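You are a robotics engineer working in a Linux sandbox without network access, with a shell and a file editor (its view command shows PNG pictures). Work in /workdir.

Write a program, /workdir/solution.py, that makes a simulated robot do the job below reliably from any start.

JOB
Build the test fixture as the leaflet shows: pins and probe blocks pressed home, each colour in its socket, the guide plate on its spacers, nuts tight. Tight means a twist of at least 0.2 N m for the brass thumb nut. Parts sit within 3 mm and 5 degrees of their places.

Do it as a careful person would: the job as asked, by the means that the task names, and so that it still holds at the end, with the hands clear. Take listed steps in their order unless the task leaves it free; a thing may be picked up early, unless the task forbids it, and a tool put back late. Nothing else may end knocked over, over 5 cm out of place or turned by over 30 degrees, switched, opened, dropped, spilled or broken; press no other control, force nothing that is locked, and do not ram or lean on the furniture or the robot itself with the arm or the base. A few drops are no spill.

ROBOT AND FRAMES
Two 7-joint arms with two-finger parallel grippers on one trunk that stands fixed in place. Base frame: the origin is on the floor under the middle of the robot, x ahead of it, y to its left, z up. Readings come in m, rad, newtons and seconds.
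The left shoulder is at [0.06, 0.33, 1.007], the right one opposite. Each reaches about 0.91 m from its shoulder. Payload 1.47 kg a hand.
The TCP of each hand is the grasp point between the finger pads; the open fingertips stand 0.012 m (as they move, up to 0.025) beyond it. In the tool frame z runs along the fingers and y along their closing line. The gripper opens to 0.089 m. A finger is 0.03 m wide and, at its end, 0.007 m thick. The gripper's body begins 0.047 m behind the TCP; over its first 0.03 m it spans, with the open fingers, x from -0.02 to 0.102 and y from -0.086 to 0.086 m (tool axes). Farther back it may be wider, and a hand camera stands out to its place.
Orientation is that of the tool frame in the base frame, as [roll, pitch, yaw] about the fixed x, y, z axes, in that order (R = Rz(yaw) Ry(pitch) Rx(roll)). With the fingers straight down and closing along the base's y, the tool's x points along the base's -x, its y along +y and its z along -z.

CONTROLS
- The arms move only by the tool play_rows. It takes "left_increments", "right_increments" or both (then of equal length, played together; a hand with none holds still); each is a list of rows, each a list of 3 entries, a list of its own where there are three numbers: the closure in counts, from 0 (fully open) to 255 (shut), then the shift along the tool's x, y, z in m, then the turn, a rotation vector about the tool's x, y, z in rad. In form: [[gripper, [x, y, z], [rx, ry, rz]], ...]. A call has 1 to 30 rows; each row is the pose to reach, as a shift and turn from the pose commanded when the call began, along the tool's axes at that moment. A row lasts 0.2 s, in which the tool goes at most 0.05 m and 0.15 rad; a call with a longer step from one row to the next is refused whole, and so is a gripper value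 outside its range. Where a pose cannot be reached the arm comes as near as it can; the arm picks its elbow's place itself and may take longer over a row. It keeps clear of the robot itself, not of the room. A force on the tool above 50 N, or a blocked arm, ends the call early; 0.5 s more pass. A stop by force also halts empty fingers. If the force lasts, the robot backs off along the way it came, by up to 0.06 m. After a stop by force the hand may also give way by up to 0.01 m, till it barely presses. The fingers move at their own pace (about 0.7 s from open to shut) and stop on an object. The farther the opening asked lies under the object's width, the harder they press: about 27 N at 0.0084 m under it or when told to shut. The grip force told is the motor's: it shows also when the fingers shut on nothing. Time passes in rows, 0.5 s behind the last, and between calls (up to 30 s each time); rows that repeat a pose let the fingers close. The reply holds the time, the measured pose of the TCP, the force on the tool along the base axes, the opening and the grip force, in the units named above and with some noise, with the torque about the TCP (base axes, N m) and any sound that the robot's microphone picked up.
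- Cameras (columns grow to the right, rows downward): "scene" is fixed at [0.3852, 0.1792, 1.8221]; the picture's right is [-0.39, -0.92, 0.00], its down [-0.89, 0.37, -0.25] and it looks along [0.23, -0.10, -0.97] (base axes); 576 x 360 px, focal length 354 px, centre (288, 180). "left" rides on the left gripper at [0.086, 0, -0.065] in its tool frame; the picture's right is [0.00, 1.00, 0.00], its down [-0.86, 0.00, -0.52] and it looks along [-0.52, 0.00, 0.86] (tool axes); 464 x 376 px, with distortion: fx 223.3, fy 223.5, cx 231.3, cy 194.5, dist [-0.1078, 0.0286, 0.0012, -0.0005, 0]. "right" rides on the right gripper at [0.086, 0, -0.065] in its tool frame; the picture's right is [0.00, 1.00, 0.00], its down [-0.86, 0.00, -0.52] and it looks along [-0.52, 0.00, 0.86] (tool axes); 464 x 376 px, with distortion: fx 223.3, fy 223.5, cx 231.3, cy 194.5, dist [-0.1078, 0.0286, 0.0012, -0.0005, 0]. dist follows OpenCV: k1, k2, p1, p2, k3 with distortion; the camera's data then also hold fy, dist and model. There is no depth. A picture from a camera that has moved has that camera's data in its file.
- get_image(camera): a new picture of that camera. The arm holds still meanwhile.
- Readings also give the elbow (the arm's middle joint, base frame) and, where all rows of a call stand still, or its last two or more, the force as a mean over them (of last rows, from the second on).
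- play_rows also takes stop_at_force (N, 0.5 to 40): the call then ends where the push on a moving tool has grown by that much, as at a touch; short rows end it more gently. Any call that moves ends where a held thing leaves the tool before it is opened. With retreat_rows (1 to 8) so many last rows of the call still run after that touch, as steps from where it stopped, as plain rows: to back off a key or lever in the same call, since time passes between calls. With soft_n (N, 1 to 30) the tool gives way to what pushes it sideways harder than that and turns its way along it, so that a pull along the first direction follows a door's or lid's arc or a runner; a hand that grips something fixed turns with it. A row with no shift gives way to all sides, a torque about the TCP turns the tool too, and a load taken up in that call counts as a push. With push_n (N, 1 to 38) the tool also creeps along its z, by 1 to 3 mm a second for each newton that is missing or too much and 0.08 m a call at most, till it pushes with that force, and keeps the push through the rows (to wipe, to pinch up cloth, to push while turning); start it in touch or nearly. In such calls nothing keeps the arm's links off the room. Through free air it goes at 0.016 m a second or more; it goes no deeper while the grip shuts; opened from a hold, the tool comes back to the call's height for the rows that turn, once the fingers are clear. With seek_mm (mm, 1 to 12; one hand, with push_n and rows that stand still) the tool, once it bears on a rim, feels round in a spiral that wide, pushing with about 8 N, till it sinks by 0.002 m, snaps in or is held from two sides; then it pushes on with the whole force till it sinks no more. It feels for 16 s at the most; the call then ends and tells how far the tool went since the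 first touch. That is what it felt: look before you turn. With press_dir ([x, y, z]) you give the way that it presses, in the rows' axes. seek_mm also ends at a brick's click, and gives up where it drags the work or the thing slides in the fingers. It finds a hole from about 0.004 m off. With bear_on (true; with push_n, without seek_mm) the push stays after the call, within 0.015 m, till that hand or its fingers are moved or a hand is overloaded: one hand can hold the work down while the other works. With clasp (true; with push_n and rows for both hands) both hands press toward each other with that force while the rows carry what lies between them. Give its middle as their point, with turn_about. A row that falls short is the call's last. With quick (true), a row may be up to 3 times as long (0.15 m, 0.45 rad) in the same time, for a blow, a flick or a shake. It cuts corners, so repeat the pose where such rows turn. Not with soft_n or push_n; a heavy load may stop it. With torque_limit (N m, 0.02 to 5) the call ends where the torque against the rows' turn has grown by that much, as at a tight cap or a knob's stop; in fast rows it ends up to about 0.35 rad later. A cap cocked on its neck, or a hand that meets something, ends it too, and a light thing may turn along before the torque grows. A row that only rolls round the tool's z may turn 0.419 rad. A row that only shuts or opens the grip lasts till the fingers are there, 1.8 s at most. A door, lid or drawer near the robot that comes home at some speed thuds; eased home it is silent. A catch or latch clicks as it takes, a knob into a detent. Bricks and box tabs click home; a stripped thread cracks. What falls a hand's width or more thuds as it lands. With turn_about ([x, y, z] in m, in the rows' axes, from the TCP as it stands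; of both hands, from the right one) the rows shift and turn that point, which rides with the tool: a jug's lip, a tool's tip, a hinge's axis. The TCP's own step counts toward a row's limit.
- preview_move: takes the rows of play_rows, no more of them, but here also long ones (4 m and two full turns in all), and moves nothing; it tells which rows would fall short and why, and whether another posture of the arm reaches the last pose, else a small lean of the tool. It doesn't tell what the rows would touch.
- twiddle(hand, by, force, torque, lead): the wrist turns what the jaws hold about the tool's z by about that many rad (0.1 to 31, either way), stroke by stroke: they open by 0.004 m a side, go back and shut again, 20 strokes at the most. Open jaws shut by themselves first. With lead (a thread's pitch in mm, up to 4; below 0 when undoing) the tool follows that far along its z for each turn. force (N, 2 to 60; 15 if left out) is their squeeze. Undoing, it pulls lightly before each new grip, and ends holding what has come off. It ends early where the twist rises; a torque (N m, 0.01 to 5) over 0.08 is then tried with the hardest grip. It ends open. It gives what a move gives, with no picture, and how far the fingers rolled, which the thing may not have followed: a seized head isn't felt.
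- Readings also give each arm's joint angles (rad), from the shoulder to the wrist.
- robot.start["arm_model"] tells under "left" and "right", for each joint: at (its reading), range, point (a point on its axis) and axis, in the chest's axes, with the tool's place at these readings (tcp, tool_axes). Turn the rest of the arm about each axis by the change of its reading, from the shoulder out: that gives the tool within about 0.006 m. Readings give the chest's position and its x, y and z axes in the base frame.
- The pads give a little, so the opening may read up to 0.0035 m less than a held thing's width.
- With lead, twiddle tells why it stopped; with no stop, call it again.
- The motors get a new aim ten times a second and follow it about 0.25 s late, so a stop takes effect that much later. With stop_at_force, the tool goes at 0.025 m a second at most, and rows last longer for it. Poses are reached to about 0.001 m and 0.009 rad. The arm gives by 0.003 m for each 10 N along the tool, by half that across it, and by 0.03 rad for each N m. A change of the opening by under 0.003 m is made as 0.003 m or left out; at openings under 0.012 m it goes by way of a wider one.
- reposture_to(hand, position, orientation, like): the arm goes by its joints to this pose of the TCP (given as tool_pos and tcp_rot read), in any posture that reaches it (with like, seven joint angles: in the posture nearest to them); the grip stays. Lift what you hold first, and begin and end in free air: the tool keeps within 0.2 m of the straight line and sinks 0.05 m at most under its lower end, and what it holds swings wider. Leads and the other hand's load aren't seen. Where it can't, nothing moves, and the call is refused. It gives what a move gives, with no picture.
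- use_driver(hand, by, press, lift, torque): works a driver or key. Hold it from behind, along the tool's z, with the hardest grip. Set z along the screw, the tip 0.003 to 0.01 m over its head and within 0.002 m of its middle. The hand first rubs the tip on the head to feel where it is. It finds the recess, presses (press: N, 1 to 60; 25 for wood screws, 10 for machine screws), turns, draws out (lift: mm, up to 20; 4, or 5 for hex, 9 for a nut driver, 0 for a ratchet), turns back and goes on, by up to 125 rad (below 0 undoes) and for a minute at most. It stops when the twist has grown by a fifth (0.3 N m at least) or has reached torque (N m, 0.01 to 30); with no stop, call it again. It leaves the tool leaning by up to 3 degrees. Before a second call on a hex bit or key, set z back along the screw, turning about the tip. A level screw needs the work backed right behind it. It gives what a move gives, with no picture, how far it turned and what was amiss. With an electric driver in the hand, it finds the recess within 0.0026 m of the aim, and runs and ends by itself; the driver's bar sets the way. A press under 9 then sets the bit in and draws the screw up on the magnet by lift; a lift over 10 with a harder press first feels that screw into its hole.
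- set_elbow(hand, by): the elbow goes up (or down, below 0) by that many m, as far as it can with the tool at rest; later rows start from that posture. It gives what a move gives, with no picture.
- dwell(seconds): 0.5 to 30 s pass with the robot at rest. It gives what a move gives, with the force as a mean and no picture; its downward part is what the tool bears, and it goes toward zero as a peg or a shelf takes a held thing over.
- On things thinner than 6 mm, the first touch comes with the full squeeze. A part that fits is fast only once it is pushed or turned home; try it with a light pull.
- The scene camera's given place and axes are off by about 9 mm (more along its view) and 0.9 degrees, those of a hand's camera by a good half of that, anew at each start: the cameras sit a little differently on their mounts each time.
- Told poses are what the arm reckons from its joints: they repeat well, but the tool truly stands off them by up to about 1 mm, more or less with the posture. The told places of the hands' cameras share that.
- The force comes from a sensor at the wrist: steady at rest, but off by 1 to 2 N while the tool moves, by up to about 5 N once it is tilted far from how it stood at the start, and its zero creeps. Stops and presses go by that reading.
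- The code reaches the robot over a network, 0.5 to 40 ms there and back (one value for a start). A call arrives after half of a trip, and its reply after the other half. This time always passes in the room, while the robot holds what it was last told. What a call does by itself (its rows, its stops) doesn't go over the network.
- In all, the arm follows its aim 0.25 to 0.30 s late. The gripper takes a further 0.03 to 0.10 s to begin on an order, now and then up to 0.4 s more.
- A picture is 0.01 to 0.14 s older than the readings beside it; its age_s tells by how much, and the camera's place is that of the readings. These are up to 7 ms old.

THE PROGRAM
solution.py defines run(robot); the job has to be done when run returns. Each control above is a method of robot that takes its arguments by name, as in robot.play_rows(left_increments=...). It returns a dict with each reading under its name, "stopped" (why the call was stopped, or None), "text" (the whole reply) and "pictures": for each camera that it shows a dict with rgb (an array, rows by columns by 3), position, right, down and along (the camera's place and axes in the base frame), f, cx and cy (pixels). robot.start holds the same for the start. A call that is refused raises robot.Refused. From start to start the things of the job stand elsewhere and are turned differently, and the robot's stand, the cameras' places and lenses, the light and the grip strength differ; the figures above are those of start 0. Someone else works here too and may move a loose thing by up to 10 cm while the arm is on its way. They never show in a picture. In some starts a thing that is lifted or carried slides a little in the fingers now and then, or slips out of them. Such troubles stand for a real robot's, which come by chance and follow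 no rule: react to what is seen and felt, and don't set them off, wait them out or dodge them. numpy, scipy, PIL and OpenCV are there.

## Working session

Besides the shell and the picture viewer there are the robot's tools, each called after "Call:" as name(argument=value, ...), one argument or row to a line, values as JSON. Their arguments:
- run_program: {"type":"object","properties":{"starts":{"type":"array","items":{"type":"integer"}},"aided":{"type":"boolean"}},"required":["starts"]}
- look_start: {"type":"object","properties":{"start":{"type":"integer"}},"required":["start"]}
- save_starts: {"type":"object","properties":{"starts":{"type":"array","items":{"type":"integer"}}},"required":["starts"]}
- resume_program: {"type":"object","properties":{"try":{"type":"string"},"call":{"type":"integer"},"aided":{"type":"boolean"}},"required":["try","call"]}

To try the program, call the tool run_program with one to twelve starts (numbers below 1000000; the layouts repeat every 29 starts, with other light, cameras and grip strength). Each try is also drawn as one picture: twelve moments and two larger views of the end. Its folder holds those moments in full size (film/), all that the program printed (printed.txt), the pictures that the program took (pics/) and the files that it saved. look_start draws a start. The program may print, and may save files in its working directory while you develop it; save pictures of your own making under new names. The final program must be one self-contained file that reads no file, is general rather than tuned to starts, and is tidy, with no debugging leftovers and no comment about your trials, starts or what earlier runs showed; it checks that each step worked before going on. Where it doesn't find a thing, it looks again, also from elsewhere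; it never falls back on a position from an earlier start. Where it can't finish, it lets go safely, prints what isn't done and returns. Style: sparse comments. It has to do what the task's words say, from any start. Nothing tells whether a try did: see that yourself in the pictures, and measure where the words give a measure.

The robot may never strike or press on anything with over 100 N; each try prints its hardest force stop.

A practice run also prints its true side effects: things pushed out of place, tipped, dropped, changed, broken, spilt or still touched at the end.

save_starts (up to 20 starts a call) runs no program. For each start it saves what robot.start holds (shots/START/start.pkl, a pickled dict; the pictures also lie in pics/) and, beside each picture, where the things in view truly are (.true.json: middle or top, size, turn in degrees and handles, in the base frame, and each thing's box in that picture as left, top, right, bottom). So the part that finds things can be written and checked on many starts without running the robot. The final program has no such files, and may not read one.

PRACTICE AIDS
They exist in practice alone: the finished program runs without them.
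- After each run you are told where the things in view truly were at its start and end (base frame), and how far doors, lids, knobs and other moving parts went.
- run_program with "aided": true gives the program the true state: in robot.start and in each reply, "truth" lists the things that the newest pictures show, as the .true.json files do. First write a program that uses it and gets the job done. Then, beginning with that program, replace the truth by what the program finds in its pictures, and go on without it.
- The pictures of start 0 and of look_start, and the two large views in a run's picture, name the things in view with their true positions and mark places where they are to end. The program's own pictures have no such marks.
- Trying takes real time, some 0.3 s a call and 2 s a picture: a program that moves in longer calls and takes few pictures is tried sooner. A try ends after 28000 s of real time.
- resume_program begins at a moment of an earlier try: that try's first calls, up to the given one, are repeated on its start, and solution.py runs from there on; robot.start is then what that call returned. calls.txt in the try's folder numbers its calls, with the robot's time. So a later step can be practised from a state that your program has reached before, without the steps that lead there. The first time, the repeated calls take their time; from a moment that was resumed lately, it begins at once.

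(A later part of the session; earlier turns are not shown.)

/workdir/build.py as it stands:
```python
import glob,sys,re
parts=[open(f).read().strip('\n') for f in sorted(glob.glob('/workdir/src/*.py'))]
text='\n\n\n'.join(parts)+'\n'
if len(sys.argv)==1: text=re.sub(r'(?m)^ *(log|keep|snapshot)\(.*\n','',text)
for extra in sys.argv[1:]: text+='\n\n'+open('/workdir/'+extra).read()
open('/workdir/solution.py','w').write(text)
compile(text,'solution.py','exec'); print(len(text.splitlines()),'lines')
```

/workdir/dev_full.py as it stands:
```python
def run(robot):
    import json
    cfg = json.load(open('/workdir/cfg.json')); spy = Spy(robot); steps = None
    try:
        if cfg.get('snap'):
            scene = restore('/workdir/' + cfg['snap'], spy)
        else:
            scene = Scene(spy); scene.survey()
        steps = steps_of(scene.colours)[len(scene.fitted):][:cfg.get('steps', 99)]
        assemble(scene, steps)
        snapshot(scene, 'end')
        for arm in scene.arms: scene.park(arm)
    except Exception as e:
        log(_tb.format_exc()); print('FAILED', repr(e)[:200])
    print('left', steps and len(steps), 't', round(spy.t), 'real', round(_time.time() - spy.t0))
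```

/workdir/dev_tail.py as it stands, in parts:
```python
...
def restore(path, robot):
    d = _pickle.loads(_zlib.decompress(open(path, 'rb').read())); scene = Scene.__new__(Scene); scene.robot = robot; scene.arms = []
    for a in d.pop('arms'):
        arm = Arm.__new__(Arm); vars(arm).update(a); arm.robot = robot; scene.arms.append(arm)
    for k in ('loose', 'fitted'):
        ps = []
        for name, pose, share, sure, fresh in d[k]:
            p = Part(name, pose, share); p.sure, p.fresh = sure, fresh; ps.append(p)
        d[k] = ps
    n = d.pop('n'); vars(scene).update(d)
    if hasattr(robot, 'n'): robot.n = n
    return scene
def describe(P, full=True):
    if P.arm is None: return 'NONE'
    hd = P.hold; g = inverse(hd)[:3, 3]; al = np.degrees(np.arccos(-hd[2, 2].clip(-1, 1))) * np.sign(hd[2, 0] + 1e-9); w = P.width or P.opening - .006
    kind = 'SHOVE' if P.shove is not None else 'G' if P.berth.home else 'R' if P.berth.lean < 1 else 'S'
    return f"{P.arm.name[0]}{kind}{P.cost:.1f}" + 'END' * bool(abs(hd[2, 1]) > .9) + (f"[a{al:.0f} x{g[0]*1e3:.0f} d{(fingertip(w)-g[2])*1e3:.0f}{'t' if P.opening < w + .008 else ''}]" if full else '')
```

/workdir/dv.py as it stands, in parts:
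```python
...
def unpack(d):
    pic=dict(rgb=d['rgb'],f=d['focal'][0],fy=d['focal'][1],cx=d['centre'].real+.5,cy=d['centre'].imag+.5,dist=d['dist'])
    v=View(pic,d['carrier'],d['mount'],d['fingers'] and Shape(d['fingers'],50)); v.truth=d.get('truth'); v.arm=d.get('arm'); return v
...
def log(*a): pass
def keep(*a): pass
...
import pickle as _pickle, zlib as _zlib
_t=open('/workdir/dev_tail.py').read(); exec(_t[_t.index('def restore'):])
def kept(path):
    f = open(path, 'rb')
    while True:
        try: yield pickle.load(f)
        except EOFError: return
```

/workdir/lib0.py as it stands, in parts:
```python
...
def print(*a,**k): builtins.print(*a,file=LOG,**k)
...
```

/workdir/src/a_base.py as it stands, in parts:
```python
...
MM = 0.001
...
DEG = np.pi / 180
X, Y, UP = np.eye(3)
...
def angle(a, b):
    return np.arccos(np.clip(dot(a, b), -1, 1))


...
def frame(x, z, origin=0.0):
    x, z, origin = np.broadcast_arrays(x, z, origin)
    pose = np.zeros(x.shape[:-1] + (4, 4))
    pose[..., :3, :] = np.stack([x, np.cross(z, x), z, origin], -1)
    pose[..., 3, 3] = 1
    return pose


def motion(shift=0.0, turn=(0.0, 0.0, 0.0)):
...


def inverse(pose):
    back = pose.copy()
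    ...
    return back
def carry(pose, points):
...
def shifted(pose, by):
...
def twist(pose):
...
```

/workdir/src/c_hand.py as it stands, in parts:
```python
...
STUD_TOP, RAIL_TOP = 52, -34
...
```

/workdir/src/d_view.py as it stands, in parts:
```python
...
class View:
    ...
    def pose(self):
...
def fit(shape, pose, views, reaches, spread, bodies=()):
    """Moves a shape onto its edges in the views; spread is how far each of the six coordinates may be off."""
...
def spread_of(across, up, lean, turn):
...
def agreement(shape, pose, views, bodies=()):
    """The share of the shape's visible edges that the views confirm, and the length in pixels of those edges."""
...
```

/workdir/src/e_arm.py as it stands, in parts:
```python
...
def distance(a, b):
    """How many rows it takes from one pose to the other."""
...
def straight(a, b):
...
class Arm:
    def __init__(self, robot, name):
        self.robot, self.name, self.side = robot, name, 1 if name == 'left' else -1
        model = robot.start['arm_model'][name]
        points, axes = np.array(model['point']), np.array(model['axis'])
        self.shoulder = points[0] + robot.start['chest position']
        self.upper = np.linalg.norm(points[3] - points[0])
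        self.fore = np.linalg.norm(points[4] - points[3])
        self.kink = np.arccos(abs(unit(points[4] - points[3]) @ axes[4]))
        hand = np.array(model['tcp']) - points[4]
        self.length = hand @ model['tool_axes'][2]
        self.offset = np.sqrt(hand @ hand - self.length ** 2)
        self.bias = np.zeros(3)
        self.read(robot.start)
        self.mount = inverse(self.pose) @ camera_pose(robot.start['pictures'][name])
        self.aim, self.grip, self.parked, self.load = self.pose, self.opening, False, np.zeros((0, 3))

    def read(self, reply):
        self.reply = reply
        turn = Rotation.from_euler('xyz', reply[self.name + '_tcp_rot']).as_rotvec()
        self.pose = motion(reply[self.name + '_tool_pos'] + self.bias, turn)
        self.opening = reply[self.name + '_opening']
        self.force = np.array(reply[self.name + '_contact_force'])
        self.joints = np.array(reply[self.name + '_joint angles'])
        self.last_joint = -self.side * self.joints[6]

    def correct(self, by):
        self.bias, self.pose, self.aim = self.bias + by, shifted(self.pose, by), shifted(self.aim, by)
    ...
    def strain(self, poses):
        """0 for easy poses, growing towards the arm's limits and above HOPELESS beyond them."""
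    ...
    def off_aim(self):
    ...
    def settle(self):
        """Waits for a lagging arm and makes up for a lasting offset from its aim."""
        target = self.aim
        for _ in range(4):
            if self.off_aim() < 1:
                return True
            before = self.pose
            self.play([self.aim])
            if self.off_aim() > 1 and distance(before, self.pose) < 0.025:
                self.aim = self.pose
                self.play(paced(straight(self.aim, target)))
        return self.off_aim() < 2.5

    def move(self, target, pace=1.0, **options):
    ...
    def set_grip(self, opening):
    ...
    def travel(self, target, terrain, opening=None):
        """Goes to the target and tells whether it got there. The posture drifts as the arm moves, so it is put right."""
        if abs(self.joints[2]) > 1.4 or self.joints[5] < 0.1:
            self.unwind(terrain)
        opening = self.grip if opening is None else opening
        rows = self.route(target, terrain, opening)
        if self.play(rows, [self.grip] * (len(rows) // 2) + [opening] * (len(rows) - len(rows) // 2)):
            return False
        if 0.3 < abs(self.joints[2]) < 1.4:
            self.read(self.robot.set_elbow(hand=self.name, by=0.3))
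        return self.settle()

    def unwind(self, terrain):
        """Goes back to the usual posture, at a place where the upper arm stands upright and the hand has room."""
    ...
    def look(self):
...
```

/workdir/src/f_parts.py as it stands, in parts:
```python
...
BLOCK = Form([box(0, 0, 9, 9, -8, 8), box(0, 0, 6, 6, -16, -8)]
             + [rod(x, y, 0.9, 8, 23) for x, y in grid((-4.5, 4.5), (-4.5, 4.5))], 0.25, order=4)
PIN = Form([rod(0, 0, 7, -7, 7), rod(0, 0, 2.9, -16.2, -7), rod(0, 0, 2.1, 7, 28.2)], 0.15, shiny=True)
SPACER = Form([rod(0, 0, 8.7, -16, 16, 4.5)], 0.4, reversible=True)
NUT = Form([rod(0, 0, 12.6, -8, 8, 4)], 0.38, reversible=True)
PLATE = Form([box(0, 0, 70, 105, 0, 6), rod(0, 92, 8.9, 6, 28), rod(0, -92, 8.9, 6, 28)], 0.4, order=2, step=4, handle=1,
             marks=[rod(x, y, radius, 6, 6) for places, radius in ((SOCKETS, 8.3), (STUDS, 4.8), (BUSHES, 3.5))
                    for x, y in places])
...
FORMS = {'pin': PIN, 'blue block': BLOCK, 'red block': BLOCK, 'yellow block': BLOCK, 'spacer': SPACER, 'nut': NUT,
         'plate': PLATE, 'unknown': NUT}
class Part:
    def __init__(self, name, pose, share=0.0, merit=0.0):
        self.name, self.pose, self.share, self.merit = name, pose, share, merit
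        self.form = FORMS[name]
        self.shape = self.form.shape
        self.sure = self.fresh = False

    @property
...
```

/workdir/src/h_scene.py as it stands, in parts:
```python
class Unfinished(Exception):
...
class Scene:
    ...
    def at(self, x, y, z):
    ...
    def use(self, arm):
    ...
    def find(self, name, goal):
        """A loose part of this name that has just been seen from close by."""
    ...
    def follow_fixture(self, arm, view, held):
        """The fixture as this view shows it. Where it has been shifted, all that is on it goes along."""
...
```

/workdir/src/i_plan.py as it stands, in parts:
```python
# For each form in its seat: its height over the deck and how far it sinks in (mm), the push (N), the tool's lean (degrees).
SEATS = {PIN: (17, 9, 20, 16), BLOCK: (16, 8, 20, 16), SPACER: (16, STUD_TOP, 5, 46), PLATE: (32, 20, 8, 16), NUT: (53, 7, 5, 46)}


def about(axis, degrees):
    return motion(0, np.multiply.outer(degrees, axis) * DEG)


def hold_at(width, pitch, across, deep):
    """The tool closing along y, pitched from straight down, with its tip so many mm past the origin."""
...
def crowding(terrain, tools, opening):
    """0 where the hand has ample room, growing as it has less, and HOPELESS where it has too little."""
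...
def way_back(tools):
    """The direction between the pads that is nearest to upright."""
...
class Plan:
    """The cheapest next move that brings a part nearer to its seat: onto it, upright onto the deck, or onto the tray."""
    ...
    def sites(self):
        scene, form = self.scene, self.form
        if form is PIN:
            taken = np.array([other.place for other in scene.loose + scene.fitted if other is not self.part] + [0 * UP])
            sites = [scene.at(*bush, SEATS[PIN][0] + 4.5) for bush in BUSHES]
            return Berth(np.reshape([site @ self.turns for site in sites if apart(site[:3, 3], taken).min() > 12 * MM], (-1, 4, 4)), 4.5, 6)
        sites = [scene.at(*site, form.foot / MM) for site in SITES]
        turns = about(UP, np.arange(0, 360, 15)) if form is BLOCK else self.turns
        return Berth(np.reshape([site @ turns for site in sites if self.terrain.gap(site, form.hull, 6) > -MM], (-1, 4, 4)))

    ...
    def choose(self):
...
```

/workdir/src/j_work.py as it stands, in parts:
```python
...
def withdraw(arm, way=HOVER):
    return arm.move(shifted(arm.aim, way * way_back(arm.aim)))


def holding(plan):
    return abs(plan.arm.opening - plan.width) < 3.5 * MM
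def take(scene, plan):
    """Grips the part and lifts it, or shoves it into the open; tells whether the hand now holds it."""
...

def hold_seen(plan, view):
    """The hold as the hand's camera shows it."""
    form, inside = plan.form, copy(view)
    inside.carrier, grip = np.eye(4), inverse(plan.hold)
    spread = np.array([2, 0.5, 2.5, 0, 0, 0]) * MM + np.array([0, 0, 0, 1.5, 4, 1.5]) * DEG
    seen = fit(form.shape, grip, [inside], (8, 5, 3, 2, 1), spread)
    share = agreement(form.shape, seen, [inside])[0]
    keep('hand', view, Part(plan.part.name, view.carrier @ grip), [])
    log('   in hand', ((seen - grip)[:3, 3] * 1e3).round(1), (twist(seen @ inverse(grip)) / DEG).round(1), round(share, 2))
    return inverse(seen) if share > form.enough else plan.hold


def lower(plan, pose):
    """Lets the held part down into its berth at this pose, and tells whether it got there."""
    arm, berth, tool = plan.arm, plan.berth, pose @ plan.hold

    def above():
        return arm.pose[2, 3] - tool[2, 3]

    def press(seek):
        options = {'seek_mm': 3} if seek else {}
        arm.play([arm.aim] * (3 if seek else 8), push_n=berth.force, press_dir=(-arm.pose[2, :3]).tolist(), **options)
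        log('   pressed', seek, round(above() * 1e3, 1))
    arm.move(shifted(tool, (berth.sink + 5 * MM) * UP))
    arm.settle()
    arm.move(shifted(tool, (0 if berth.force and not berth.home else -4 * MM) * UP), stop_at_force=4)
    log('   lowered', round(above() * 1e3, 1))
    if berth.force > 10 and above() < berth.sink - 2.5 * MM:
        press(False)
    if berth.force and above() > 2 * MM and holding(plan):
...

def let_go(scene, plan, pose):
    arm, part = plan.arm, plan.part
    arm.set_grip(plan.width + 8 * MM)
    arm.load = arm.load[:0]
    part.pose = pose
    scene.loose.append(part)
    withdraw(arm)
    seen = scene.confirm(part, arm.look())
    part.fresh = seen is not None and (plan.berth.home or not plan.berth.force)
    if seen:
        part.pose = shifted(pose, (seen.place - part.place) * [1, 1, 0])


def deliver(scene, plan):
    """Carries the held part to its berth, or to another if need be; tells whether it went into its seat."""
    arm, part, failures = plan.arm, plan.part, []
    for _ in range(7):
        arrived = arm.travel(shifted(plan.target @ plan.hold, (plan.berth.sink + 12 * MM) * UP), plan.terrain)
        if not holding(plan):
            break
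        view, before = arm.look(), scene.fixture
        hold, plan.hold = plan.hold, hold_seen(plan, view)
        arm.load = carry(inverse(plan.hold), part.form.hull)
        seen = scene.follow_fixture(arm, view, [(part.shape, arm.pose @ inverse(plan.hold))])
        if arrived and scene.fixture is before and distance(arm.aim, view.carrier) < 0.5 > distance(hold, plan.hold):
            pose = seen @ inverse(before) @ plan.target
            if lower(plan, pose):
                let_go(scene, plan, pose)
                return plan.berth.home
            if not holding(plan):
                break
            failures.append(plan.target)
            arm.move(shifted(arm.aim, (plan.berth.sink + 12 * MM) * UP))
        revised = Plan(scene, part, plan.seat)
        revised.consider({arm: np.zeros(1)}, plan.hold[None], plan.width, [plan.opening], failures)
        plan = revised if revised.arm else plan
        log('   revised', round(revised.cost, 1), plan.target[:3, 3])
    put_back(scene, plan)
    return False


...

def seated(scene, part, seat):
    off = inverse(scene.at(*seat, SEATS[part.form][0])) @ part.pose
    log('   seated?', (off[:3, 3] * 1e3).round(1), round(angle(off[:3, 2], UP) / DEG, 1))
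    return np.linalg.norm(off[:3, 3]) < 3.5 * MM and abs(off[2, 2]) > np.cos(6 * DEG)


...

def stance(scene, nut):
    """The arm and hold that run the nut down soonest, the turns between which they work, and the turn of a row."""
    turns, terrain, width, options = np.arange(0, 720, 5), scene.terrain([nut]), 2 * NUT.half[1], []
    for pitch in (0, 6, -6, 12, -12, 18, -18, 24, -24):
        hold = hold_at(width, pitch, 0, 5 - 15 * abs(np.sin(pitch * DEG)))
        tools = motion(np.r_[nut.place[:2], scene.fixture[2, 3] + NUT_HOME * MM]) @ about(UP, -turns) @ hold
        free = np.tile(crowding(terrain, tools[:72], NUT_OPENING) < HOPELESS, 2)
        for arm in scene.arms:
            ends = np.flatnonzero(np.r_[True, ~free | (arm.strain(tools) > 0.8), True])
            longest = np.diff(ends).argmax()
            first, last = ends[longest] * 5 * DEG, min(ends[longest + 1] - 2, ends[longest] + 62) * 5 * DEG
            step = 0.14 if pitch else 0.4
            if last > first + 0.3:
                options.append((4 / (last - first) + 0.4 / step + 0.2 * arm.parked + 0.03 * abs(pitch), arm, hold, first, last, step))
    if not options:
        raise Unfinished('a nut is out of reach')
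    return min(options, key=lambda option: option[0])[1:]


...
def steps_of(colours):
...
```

```bash
cd /workdir
python3 - <<'EOF'
def sub(path, old, new, count=1):
    s=open(path).read(); assert s.count(old)>=1, (path, old); open(path,'w').write(s.replace(old,new) if count==0 else s.replace(old,new,count))
import pickle
open('/workdir/ed.py','w').write('''def sub(path, old, new, count=1):
    path='/workdir/src/'+path+'.py' if '.' not in path else path
    s=open(path).read(); assert s.count(old)>=1, (path, old); assert count==0 or s.count(old)==count, (path, 'count', s.count(old), old); open(path,'w').write(s.replace(old,new))
def between(path, start, end, new):
    path='/workdir/src/'+path+'.py' if '.' not in path else path
    s=open(path).read(); i=s.index(start); j=s.index(end,i) if end else len(s); open(path,'w').write(s[:i]+new+s[j:])
''')
EOF
python3 - <<'EOF'
from ed import *
sub('e_arm',"        self.bias = np.zeros(3)\n","        self.bias, self.snaps = np.zeros(3), 0\n")
sub('e_arm',"        self.last_joint = -self.side * self.joints[6]\n","        self.last_joint = -self.side * self.joints[6]\n        self.snaps += 'snap' in (reply.get('heard') or '')\n")
sub('e_arm',"""        if abs(self.joints[2]) > 1.4 or self.joints[5] < 0.1:
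            self.unwind(terrain)
""","""        if self.off_aim() > 2:
            self.aim = self.pose
        if abs(self.joints[2]) > 1.4 or self.joints[5] < 0.1:
            self.unwind(terrain)
""")
sub('e_arm',"        if 0.3 < abs(self.joints[2]) < 1.4:","        if 0.45 < abs(self.joints[2]) < 1.4:")
sub('f_parts',"        self.sure = self.fresh = False\n","        self.sure = self.fresh = self.fast = False\n")
between('i_plan','# For each form','def about','''# For each form in its seat: its height over the deck and how far it sinks in (mm), the push (N), the tool's lean (degrees).
SEATS = {PIN: (23, 4, 6, 85), BLOCK: (16, 8, 20, 16), SPACER: (16, STUD_TOP, 5, 46), PLATE: (32, 20, 8, 16), NUT: (53, 7, 5, 46)}
# For the push fits: the opening that sets the fingertips on the shoulder, and its height over the deck when home (mm).
SHOULDERS = {PIN: (4.2, 25), BLOCK: (13, 24)}


''')
sub('i_plan',"scene.at(*bush, SEATS[PIN][0] + 4.5) for bush","scene.at(*bush, SEATS[PIN][0]) for bush")
sub('i_plan',"(-1, 4, 4)), 4.5, 6)","(-1, 4, 4)), *SEATS[PIN][1:])")
sub('j_work',"""    return arm.move(shifted(arm.aim, way * way_back(arm.aim)))
""","""    arm.move(shifted(arm.aim, way * way_back(arm.aim)))
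    if arm.off_aim() > 3:
        arm.settle()
""")
between('j_work','def hold_seen','def let_go','''def hold_seen(plan, view):
    """The hold as the hand's camera shows it, given the height at which the part was gripped."""
    part, inside = plan.part, copy(view)
    inside.carrier = part.pose @ plan.hold
    seen = fit(part.shape, part.pose, [inside], (8, 5, 3, 2, 1), spread_of(1.5, 0.15, 1.5 if part.form.square else 3, 2))
    share = agreement(part.shape, seen, [inside])[0]
    keep('hand', view, Part(part.name, view.carrier @ inverse(plan.hold)), [])
    log('   in hand', ((view.carrier @ inverse(inside.carrier) @ (seen - part.pose))[:3, 3] * 1e3).round(1), (twist(seen @ inverse(part.pose)) / DEG).round(1), round(share, 2))
    return inverse(seen) @ inside.carrier if share > 0.8 * part.form.enough else plan.hold


def lower(plan, pose):
    """Lets the held part down into its berth at this pose, and tells whether it got there."""
    arm, berth, tool, snaps = plan.arm, plan.berth, pose @ plan.hold, plan.arm.snaps

    def above():
        return arm.pose[2, 3] - tool[2, 3]
    arm.move(shifted(tool, (berth.sink + 5 * MM) * UP))
    arm.settle()
    arm.move(shifted(tool, -4 * MM * UP), stop_at_force=4)
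    log('   lowered', round(above() * 1e3, 1))
    if berth.force and above() > 2 * MM and holding(plan):
        arm.play([arm.aim] * 3, push_n=berth.force, press_dir=(-arm.pose[2, :3]).tolist(), seek_mm=3)
        log('   pressed', round(above() * 1e3, 1))
    plan.part.fast = arm.snaps > snaps
    return plan.part.fast or above() < (5.5 if berth.force > 10 else 2.5) * MM and holding(plan)


''')
between('j_work','def seated','def stance','''def press_home(scene, part, seat):
    """Presses on the part's shoulder till it snaps in, swaying it because it only goes in when straight."""
    gap, height = np.array(SHOULDERS[part.form]) * MM
    pitches = np.arange(-15, 16, 5)
    holds = hold_at(gap, pitches, 0 * pitches, -7 * np.abs(np.tan(pitches * DEG)))
    tools = (shifted(scene.at(*seat, 0), height * UP) @ part.form.turns[:, None] @ holds).reshape(-1, 4, 4)
    terrain, opening = scene.terrain([part]), gap + (14 if part.form is PIN else 0) * MM
    costs = crowding(terrain, tools, opening) + 25 * angle(tools[:, :3, 2], -UP) ** 2
    costs = {arm: costs + arm.strain(tools) + arm.parked + 0.03 * distance(arm.aim, tools) for arm in scene.arms}
    arm = min(costs, key=lambda arm: costs[arm].min())
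    tool, snaps = tools[costs[arm].argmin()], arm.snaps
    scene.use(arm)
    if not arm.travel(shifted(tool, 35 * MM * UP), scene.terrain(), opening):
        return False
    before = scene.fixture
    tool = scene.follow_fixture(arm, arm.look(), []) @ inverse(before) @ tool
    if scene.fixture is not before:
        return False
    arm.move(shifted(tool, 25 * MM * UP))
    if not arm.move(shifted(tool, 8 * MM * UP), stop_at_force=4) and arm.settle():
        arm.set_grip(0 if part.form is PIN else gap)
        idle, sway = arm.force, (1.5, 3, 0, -1.5, -3, 0)
        for push, aside in [*product([19], (0,) * 5 + sway), *product([30], (0, 0) + sway)]:
            force = arm.force - idle
            step = (tool - arm.pose)[:3, 3] + aside * MM * tool[:3, 0] + 0.3 * MM * force
            step[2] = np.clip(0.7 * (force[2] - push), -5, 3) * MM
            if arm.play([shifted(arm.aim, step)] * 2) or arm.snaps > snaps or arm.pose[2, 3] < tool[2, 3] - 6 * MM:
                break
        log('   shoulder', round((arm.pose - tool)[2, 3] * 1e3, 1), arm.snaps - snaps)
        part.fast = arm.snaps > snaps or abs(arm.pose[2, 3] - tool[2, 3]) < 2 * MM and arm.force[2] > 20
        arm.play([shifted(arm.pose, MM * UP)] * 2, [arm.grip, opening])
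    withdraw(arm, 40 * MM)
    return part.fast


def seated(scene, part, seat):
    off = inverse(scene.at(*seat, SEATS[part.form][0])) @ part.pose
    log('   seated?', (off[:3, 3] * 1e3).round(1), round(angle(off[:3, 2], UP) / DEG, 1))
    upright = abs(off[2, 2]) if part.form.reversible else off[2, 2]
    play = 2 if part.form in SHOULDERS else 1
    return np.linalg.norm(off[:2, 3]) < 3.5 * MM and abs(off[2, 3]) < play * 4 * MM and upright > np.cos(play * 6 * DEG)


def fit_part(scene, name, seat):
    """Brings a part of this name into the seat, move by move, and returns it."""
    failures = 0
    for _ in range(16):
        part = scene.find(name, scene.at(*seat, 0)[:3, 3])
        for other in scene.loose:
            other.fresh = False
        if seated(scene, part, seat):
            if part.form not in SHOULDERS or part.fast or press_home(scene, part, seat):
                scene.loose.remove(part)
                scene.fitted.append(part)
                return part
            failures += 1
            if failures % 3:
                continue
        plan = Plan(scene, part, seat, failures)
        chosen = plan.choose()
        log('>> plan', name, ((part.place - scene.fixture[:3, 3]) * 1e3).round(), describe(plan))
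        if not (chosen and take(scene, plan) and deliver(scene, plan)):
            failures += 1
    raise Unfinished(f'a {name} could not be brought into place')


''')
sub('j_work','''    """Carries the held part to its berth, or to another if need be; tells whether it went into its seat."""''','''    """Carries the held part to its berth, or to another if need be; tells whether it got there."""''')
sub('j_work',"                return plan.berth.home\n","                return True\n")
sub('j_work',"""            arm.move(shifted(arm.aim, (plan.berth.sink + 12 * MM) * UP))
""","""            withdraw(arm, plan.berth.sink + 12 * MM)
""")
sub('dev_tail.py',"arm.robot = robot; scene.arms.append(arm)","arm.robot = robot; arm.snaps = 0; scene.arms.append(arm)")
EOF
cat > k2.py <<'EOF'
import sys
from dv import *
import types
for d in kept(sys.argv[1]+'/kept.pkl'):
    if d['tag']!='hand': continue
    v=unpack(d['view']); form=FORMS[d['name']]
    t=[t for t in v.truth if np.linalg.norm(t['centre']-d['pose'][:3,3])<.025 and d['name'].split()[0] in t['name']]
    hold=inverse(d['pose'])@v.carrier
    if abs(hold[2,2])>.9: pick=motion(0)
    else: pick=frame(X,-UP)@inverse(hold)
    P=types.SimpleNamespace(part=Part(d['name'],pick),hold=hold)
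    h=hold_seen(P,v); p=v.carrier@inverse(h); mid=lambda q:carry(q,np.array([[0,0,(form.head-form.foot)/2]]))[0]
    print(d['name'],'prior',((t[0]['centre']-mid(d['pose']))*1e3).round(1),'fit',((t[0]['centre']-mid(p))*1e3).round(1),'tilt',t[0]['tilt'],np.degrees(angle(p[:3,2],UP)).round(1))
EOF
python3 k2.py runs/026_start10
```

```text
pin prior [-0.2  0.5  0.7] fit [-0.2  0.6  0.4] tilt 0 1.9
pin prior [-0.7  0.2  1.1] fit [-0.7  0.2  1.1] tilt 4 4.2
pin prior [-0.1  0.8  0.5] fit [1.2 0.8 0.8] tilt 91 92.8
pin prior [-0.  -0.1  0.6] fit [-0.   0.1  1.1] tilt 0 2.4
pin prior [-1.9  0.2 -0. ] fit [-1.7  0.2  0. ] tilt 3 4.2
blue block prior [-0.7  0.5  0.1] fit [-0.9  0.4  0.2] tilt 0 0.7
blue block prior [ 0.1 -1.2  0.3] fit [ 0.  -1.6  0.3] tilt 1 0.2
blue block prior [-0.7 -0.4  0.7] fit [-0.9 -0.5  1.1] tilt 0 0.4
blue block prior [ 0.  -0.2  0.9] fit [-0.  -0.8  1. ] tilt 0 0.4
```

```bash
cd /workdir && python3 - <<'EOF'
from ed import *
sub('i_plan',"PIN: (23, 4, 6, 85)","PIN: (23, 4, 6, 92)")
sub('dev_full.py',"steps = steps_of(scene.colours)[len(scene.fitted):][:cfg.get('steps', 99)]","steps = [s for k, s in enumerate(steps_of(scene.colours)) if k not in cfg.get('skip', [])][len(scene.fitted):][:cfg.get('steps', 99)]")
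EOF
(time python3 q1.py 13 v) 2>&1 | cut -c1-200 & python3 q1.py 0 v | cut -c1-200 > /tmp/q0.txt; wait; cat /tmp/q0.txt
```

```text
13 [ 0.54 -0.07] moves 31 cpu 31
   pin [-199, -160]->(20, 70): lR12.8END[a90 x8 d4] lG2.5[a80 x-4 d3]
   pin [96, -380]->(-20, -70): rSHOVE19.1[a90 x6 d-1t] rG5.4[a90 x-12 d3]
   blue block [-1, -172]->(40, 42): rS10.0[a90 x-12 d-2] rG0.4[a0 x-0 d5]
   blue block [112, -286]->(40, -42): rS6.6[a80 x-4 d-2] rG0.4[a0 x-0 d5]
   blue block [-67, -362]->(0, 0): rS4.6[a80 x-4 d4] rG0.3[a0 x-0 d5]
   red block [115, -167]->(40, 0): rS4.7[a80 x-4 d4] rG0.3[a0 x-0 d5]
   red block [-136, -215]->(0, -42): rS5.8[a60 x-0 d-1] rG0.3[a0 x-4 d5]
   red block [-104, -239]->(-40, 42): rR12.1[a90 x-0 d-3] rS4.6[a80 x-4 d4] rG0.4[a0 x-0 d5]
   yellow block [161, -318]->(0, 42): rS5.9[a80 x-4 d-0] rG0.3[a0 x4 d5]
   yellow block [-138, -354]->(-40, 0): rS7.3[a90 x-12 d7] rG0.3[a0 x-0 d5]
   yellow block [-16, -381]->(-40, -42): rS8.4[a80 x0 d-3] rG0.4[a0 x-0 d5]
   spacer [119, 57]->(57, -92): rG0.1[a0 x-0 d4]
   spacer [-160, 91]->(-57, 92): rG0.1[a-10 x0 d7]
   spacer [-148, -131]->(-57, -92): rG0.1[a-10 x-0 d5]
   spacer [-78, 243]->(57, 92): rG0.1[a0 x-0 d4]
   plate [55, 256]->(0, 0): lG0.8[a0 x4 d-8]
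   nut [-145, 287]->(57, -92): rG0.9[a0 x-0 d7]
   nut [-42, 349]->(-57, 92): rG0.7[a15 x-8 d6]
   nut [-150, 388]->(-57, -92): rG0.5[a10 x-4 d5]

real	0m31.883s
user	0m31.044s
sys	0m0.603s
0 [0.69 0.03] moves 28 cpu 26
   pin [-2, -176]->(20, 70): STUCK[0, 0]
   pin [-76, -212]->(-20, -70): rG2.8[a80 x-4 d3t]
   blue block [-193, -84]->(40, 42): lS8.4[a70 x-0 d-2] lG1.1[a5 x-4 d4]
   blue block [-62, -263]->(40, -42): rS7.5[a70 x-0 d1t] rG1.3[a10 x4 d4]
   blue block [-146, -283]->(0, 0): rS5.5[a80 x-4 d4] rG1.0[a5 x4 d5]
   red block [122, 68]->(40, 0): STUCK[455, 50]
   red block [56, -362]->(0, -42): rS4.9[a80 x-4 d4] rG0.7[a5 x-4 d4]
   red block [-123, -382]->(-40, 42): rS5.8[a80 x-4 d1] rG1.0[a5 x-0 d4]
   yellow block [-152, -14]->(0, 42): lS7.1[a80 x-4 d3] lG0.3[a0 x4 d5]
   yellow block [4, -148]->(-40, 0): rR11.4[a-90 x-8 d5t] rS4.6[a80 x-4 d4] rG0.5[a5 x-0 d5]
   yellow block [117, -321]->(-40, -42): rR10.3[a-70 x-8 d4] rS4.7[a80 x-4 d4] rG0.7[a5 x-0 d5]
   spacer [-66, 150]->(57, -92): rG0.9[a-20 x0 d3]
   spacer [-40, 189]->(-57, 92): lG0.9[a0 x-0 d4]
   spacer [-195, 227]->(-57, -92): lG0.3[a0 x4 d4]
   spacer [-68, 390]->(57, 92): lG0.1[a15 x-0 d6]
   plate [55, 256]->(0, 0): lG0.1[a0 x4 d-8]
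   nut [-142, 109]->(57, -92): lG1.3[a30 x-8 d4]
   nut [-195, 270]->(-57, 92): lG1.0[a180 x4 d4]
   nut [160, 281]->(-57, -92): lG1.4[a30 x-12 d5]
   nut [-130, 384]->(57, 92): lG0.8[a10 x-8 d5]
```

```bash
cd /workdir && echo '{"skip": [3,4,5,6,7,8,9,10]}' > cfg.json; python3 build.py dev_tail.py dev_full.py
```

```text
1742 lines
```

Call:
run_program(
  starts=[10,16,13],
  aided=true,
)

```text
start 10: the program ran to its end; ended at 1032 s after 562 calls; force stops 0; side effects: none; picture: runs/031_start10/film.png
truly, at the start (base frame, m): green guide plate middle [0.65, 0.236, 0.784], turned -90.0 degrees; white spacer middle [0.509, 0.122, 0.774], turned 78.0 degrees; white spacer middle [0.42, 0.091, 0.774], turned 27.0 degrees; white spacer middle [0.425, 0.302, 0.774], turned -135.0 degrees; white spacer middle [0.462, -0.176, 0.774], turned -148.0 degrees; blue probe block middle [0.734, -0.273, 0.767], turned 172.0 degrees; red probe block middle [0.584, -0.401, 0.761], turned -25.0 degrees; blue probe block middle [0.634, -0.37, 0.767], turned 128.0 degrees; yellow probe block middle [0.405, -0.214, 0.761], turned -178.0 degrees; blue probe block middle [0.73, -0.135, 0.767], turned -3.0 degrees; red probe block middle [0.716, -0.335, 0.767], turned -74.0 degrees; red probe block middle [0.452, -0.33, 0.767], turned 175.0 degrees; yellow probe block middle [0.394, 0.0, 0.759], turned -164.0 degrees; yellow probe block middle [0.405, -0.1, 0.763], turned -154.0 degrees; tooling pin middle [0.465, -0.111, 0.765], turned 81.0 degrees; tooling pin middle [0.523, -0.166, 0.765], turned 74.0 degrees
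truly, at the end (base frame, m): green guide plate middle [0.595, -0.02, 0.85], turned -91.0 degrees; white spacer middle [0.539, 0.072, 0.82], turned 76.0 degrees; white spacer middle [0.537, -0.111, 0.82], turned 27.0 degrees; white spacer middle [0.653, 0.071, 0.82], turned -137.0 degrees; blue probe block middle [0.734, -0.273, 0.767], turned 177.0 degrees; red probe block middle [0.584, -0.401, 0.76], turned -24.0 degrees; blue probe block middle [0.634, -0.37, 0.767], turned 128.0 degrees; yellow probe block middle [0.405, -0.214, 0.761], turned -178.0 degrees; blue probe block middle [0.635, 0.021, 0.824], turned 0.0 degrees; red probe block middle [0.716, -0.335, 0.767], turned -74.0 degrees; red probe block middle [0.452, -0.33, 0.767], turned 176.0 degrees; yellow probe block middle [0.394, 0.0, 0.759], turned -164.0 degrees; yellow probe block middle [0.406, -0.099, 0.761], turned -155.0 degrees; tooling pin middle [0.615, 0.049, 0.828], turned 76.0 degrees; tooling pin middle [0.573, -0.09, 0.828], turned -84.0 degrees; brass thumb nut middle [0.653, 0.071, 0.85], turned 118.0 degrees
left [] t 1032 real 2049

start 16: the program ran to its end; ended at 1198 s after 623 calls; force stops 0; side effects: none; picture: runs/031_start16/film.png
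truly, at the start (base frame, m): green guide plate middle [0.7, 0.186, 0.784], turned -90.0 degrees; white spacer middle [0.59, 0.189, 0.774], turned 89.0 degrees; white spacer middle [0.764, 0.023, 0.774], turned 171.0 degrees; white spacer middle [0.754, -0.03, 0.774], turned 100.0 degrees; white spacer middle [0.617, 0.325, 0.759], turned -4.0 degrees; blue probe block middle [0.763, -0.45, 0.761], turned -90.0 degrees; red probe block middle [0.544, -0.381, 0.767], turned -107.0 degrees; blue probe block middle [0.533, -0.112, 0.767], turned 125.0 degrees; yellow probe block middle [0.732, -0.456, 0.759], turned -81.0 degrees; blue probe block middle [0.595, -0.24, 0.767], turned 8.0 degrees; red probe block middle [0.531, -0.225, 0.767], turned 1.0 degrees; red probe block middle [0.731, -0.214, 0.767], turned 149.0 degrees; yellow probe block middle [0.765, -0.1, 0.767], turned -146.0 degrees; yellow probe block middle [0.479, -0.264, 0.767], turned 122.0 degrees; tooling pin middle [0.571, -0.315, 0.765], turned 91.0 degrees; tooling pin middle [0.478, -0.416, 0.765], turned 32.0 degrees
truly, at the end (base frame, m): green guide plate middle [0.646, -0.07, 0.85], turned -90.0 degrees; white spacer middle [0.589, 0.022, 0.82], turned 126.0 degrees; white spacer middle [0.703, 0.022, 0.82], turned -165.0 degrees; blue probe block middle [0.763, -0.45, 0.761], turned -90.0 degrees; red probe block middle [0.544, -0.381, 0.767], turned -107.0 degrees; blue probe block middle [0.685, -0.028, 0.824], turned -2.0 degrees; yellow probe block middle [0.732, -0.456, 0.759], turned -81.0 degrees; blue probe block middle [0.595, -0.24, 0.767], turned 7.0 degrees; red probe block middle [0.531, -0.225, 0.767], turned 1.0 degrees; red probe block middle [0.731, -0.214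, 0.767], turned 150.0 degrees; yellow probe block middle [0.765, -0.1, 0.767], turned -145.0 degrees; yellow probe block middle [0.479, -0.264, 0.767], turned 121.0 degrees; tooling pin middle [0.625, -0.14, 0.828], turned -55.0 degrees; tooling pin middle [0.665, 0.0, 0.828], turned -69.0 degrees; brass thumb nut middle [0.702, 0.022, 0.85], turned -110.0 degrees; brass thumb nut middle [0.588, -0.162, 0.85], turned -127.0 degrees
left [] t 1198 real 2296

start 13: the program ran to its end; ended at 371 s after 243 calls; force stops 0; side effects: none; picture: runs/031_start13/film.png
truly, at the start (base frame, m): green guide plate middle [0.6, 0.186, 0.784], turned -90.0 degrees; white spacer middle [0.467, 0.173, 0.774], turned 13.0 degrees; white spacer middle [0.664, -0.013, 0.774], turned 148.0 degrees; white spacer middle [0.385, 0.021, 0.774], turned -63.0 degrees; white spacer middle [0.396, -0.201, 0.774], turned -108.0 degrees; blue probe block middle [0.544, -0.238, 0.767], turned -88.0 degrees; red probe block middle [0.407, -0.281, 0.767], turned -67.0 degrees; blue probe block middle [0.655, -0.353, 0.767], turned -61.0 degrees; yellow probe block middle [0.404, -0.421, 0.767], turned -44.0 degrees; blue probe block middle [0.481, -0.433, 0.767], turned 174.0 degrees; red probe block middle [0.662, -0.234, 0.767], turned -121.0 degrees; red probe block middle [0.444, -0.308, 0.767], turned -166.0 degrees; yellow probe block middle [0.525, -0.452, 0.759], turned 14.0 degrees; yellow probe block middle [0.707, -0.392, 0.759], turned 27.0 degrees; tooling pin middle [0.647, -0.448, 0.757], turned 15.0 degrees; tooling pin middle [0.344, -0.223, 0.757], turned 103.0 degrees
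truly, at the end (base frame, m): green guide plate middle [0.6, 0.186, 0.784], turned -90.0 degrees; white spacer middle [0.467, 0.173, 0.774], turned 13.0 degrees; white spacer middle [0.664, -0.013, 0.774], turned 148.0 degrees; white spacer middle [0.385, 0.021, 0.774], turned -63.0 degrees; white spacer middle [0.396, -0.201, 0.774], turned -108.0 degrees; blue probe block middle [0.544, -0.238, 0.767], turned -88.0 degrees; red probe block middle [0.407, -0.281, 0.767], turned -67.0 degrees; blue probe block middle [0.655, -0.353, 0.767], turned -61.0 degrees; yellow probe block middle [0.404, -0.421, 0.767], turned -44.0 degrees; blue probe block middle [0.481, -0.433, 0.767], turned 174.0 degrees; red probe block middle [0.662, -0.234, 0.767], turned -121.0 degrees; red probe block middle [0.444, -0.308, 0.767], turned -167.0 degrees; yellow probe block middle [0.525, -0.452, 0.759], turned 14.0 degrees; yellow probe block middle [0.707, -0.392, 0.759], turned 27.0 degrees; tooling pin middle [0.647, -0.448, 0.757], turned 15.0 degrees; tooling pin middle [0.565, 0.0, 0.828], turned -84.0 degrees
FAILED Unfinished('a pin could not be brought into place')
left 11 t 370 real 572
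```

```bash
cd /workdir; cat > lg.sh <<'EOF'
#!/bin/bash
# usage: lg.sh run from to  -> compact log
sed -n "/^== $2 /,/^== ${3:-zzz} /p" runs/$1/log.txt | grep -v "spot \|pic \|set_\|truth " | sed 's/ q=\[[^]]*\]//; s/stopped in row [0-9]* ([a-z]* hand): //; s/; the commanded.*one//; s/the force on the tool changed.*/FORCE/; s/press_dir=\[[^]]*\] //' | cut -c1-${W:-150} | if [ -z "$V" ]; then grep -v "^  #"; else cat; fi
EOF
chmod +x lg.sh; grep -h "^==" runs/031_start*/log.txt | tr '\n' ';' | cut -c1-1500
```

```text
== 0 call 81 t=117 real=211;== 1 call 120 t=209 real=324;== 2 call 176 t=279 real=420;== 3 call 220 t=342 real=507;== 4 call 243 t=382 real=570;== 5 call 266 t=414 real=610;== 6 call 290 t=449 real=663;== 7 call 312 t=483 real=709;== 8 call 339 t=516 real=748;== 9 call 400 t=669 real=1087;== 10 call 447 t=777 real=1409;== 11 call 506 t=907 real=1748;== end call 559 t=1027 real=2044;== 0 call 81 t=117 real=209;== 1 call 144 t=248 real=401;== 0 call 80 t=116 real=203;== 1 call 186 t=320 real=480;== 2 call 221 t=378 real=583;== 3 call 260 t=429 real=656;== 4 call 294 t=488 real=734;== 5 call 323 t=532 real=782;== 6 call 346 t=567 real=828;== 7 call 370 t=602 real=868;== 8 call 396 t=629 real=902;== 9 call 454 t=759 real=1230;== 10 call 501 t=872 real=1529;== 11 call 547 t=977 real=1813;== end call 622 t=1193 real=2291;
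```

```bash
cd /workdir
./lg.sh 031_start13 0 | head -70
```

```text
== 0 call 81 t=117 real=209
   seen [('pin', [-199.0, -159.0, -46.0], 0.38)]
   seated? [-218.9 -229.1  -69.5] 90.0
>> plan pin [-199. -159.  -46.] rS8.4[a90 x-12 d4t]
   confirm pin [-0.2  0.8  0.1] [-0.3 -0.1 -1. ] 0.37
   approach off [-0.2  0.  -0.1]
   in hand [ 0.1  0.  -0.3] [2.  0.4 0.4] 0.48
   fixture [0.  0.2 0.2] [ 0.   -0.    0.06] 0.65 2437
   lowered 2.8
   pressed -2.3
   confirm pin [0.6 0.4 0.1] [0.2 1.8 0. ] 0.35
   seen [('pin', [-20.0, -69.0, 23.0], 0.32)]
   seated? [ -39.8 -139.2    0.3] 2.8
>> plan pin [-20. -69.  23.] rG0.0[a0 x-0 d9]
   confirm pin [0.7 0.7 0.3] [-1.6  0.1  0. ] 0.46
   approach off [-0.6  0.3 -0.2]
   in hand [ 0.2  0.3 -0. ] [-0.5  0.5 -0. ] 0.43
   fixture [0.1 0.1 0. ] [ 0.   -0.    0.01] 0.67 2706
   lowered 2.1
   pressed 0.1
   confirm pin [-0.5 -0.3 -0. ] [ 0.2 -0.6 -0. ] 0.34
   seated? [-0.4 -0.2  0. ] 0.0
   fixture [0.1 0.1 0.2] [ 0.   -0.    0.02] 0.71 2659
   shoulder 3.0 1
== 1 call 144 t=248 real=401
   seen [('pin', [96.0, -380.0, -47.0], 0.36)]
   seated? [ 115.5 -310.2  -70. ] 90.0
>> plan pin [  96. -380.  -47.] NONE
   seen [('pin', [96.0, -380.0, -47.0], 0.37)]
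   seated? [ 115.8 -310.4  -69.8] 86.9
>> plan pin [  96. -380.  -47.] NONE
   seen [('pin', [96.0, -380.0, -47.0], 0.36)]
   seated? [ 115.7 -310.4  -69.6] 90.2
>> plan pin [  96. -380.  -47.] NONE
   seen [('pin', [96.0, -380.0, -47.0], 0.41)]
   seated? [ 115.7 -310.2  -69.6] 87.7
>> plan pin [  96. -380.  -47.] NONE
   seen [('pin', [96.0, -380.0, -47.0], 0.39)]
   seated? [ 115.8 -310.5  -69.5] 89.8
>> plan pin [  96. -380.  -47.] NONE
   seen [('pin', [96.0, -380.0, -47.0], 0.39)]
   seated? [ 115.4 -310.2  -70.3] 89.8
>> plan pin [  96. -380.  -47.] NONE
   seen [('pin', [96.0, -380.0, -46.0], 0.37)]
   seated? [ 115.5 -310.5  -69.3] 90.7
>> plan pin [  96. -380.  -46.] NONE
   seen [('pin', [96.0, -380.0, -46.0], 0.39)]
   seated? [ 115.7 -310.5  -69.5] 88.2
>> plan pin [  96. -380.  -46.] NONE
   seen [('pin', [96.0, -380.0, -47.0], 0.36)]
   seated? [ 115.6 -310.4  -69.6] 88.9
>> plan pin [  96. -380.  -47.] NONE
   seen [('pin', [96.0, -380.0, -47.0], 0.38)]
   seated? [ 115.8 -310.5  -69.5] 89.0
>> plan pin [  96. -380.  -47.] NONE
   seen [('pin', [96.0, -380.0, -47.0], 0.38)]
   seated? [ 115.5 -310.5  -69.9] 89.5
>> plan pin [  96. -380.  -47.] NONE
   seen [('pin', [96.0, -380.0, -46.0], 0.4)]
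   seated? [ 115.7 -310.4  -69.3] 88.7
>> plan pin [  96. -380.  -46.] NONE
   seen [('pin', [96.0, -380.0, -46.0], 0.39)]
   seated? [ 115.5 -310.4  -69.2] 89.0
>> plan pin [  96. -380.  -46.] NONE
   seen [('pin', [96.0, -380.0, -47.0], 0.39)]
   seated? [ 115.7 -310.5  -69.9] 88.9
>> plan pin [  96. -380.  -47.] NONE
   seen [('pin', [96.0, -380.0, -46.0], 0.39)]
   seated? [ 115.5 -310.5  -69.5] 89.8
>> plan pin [  96. -380.  -46.] NONE
```

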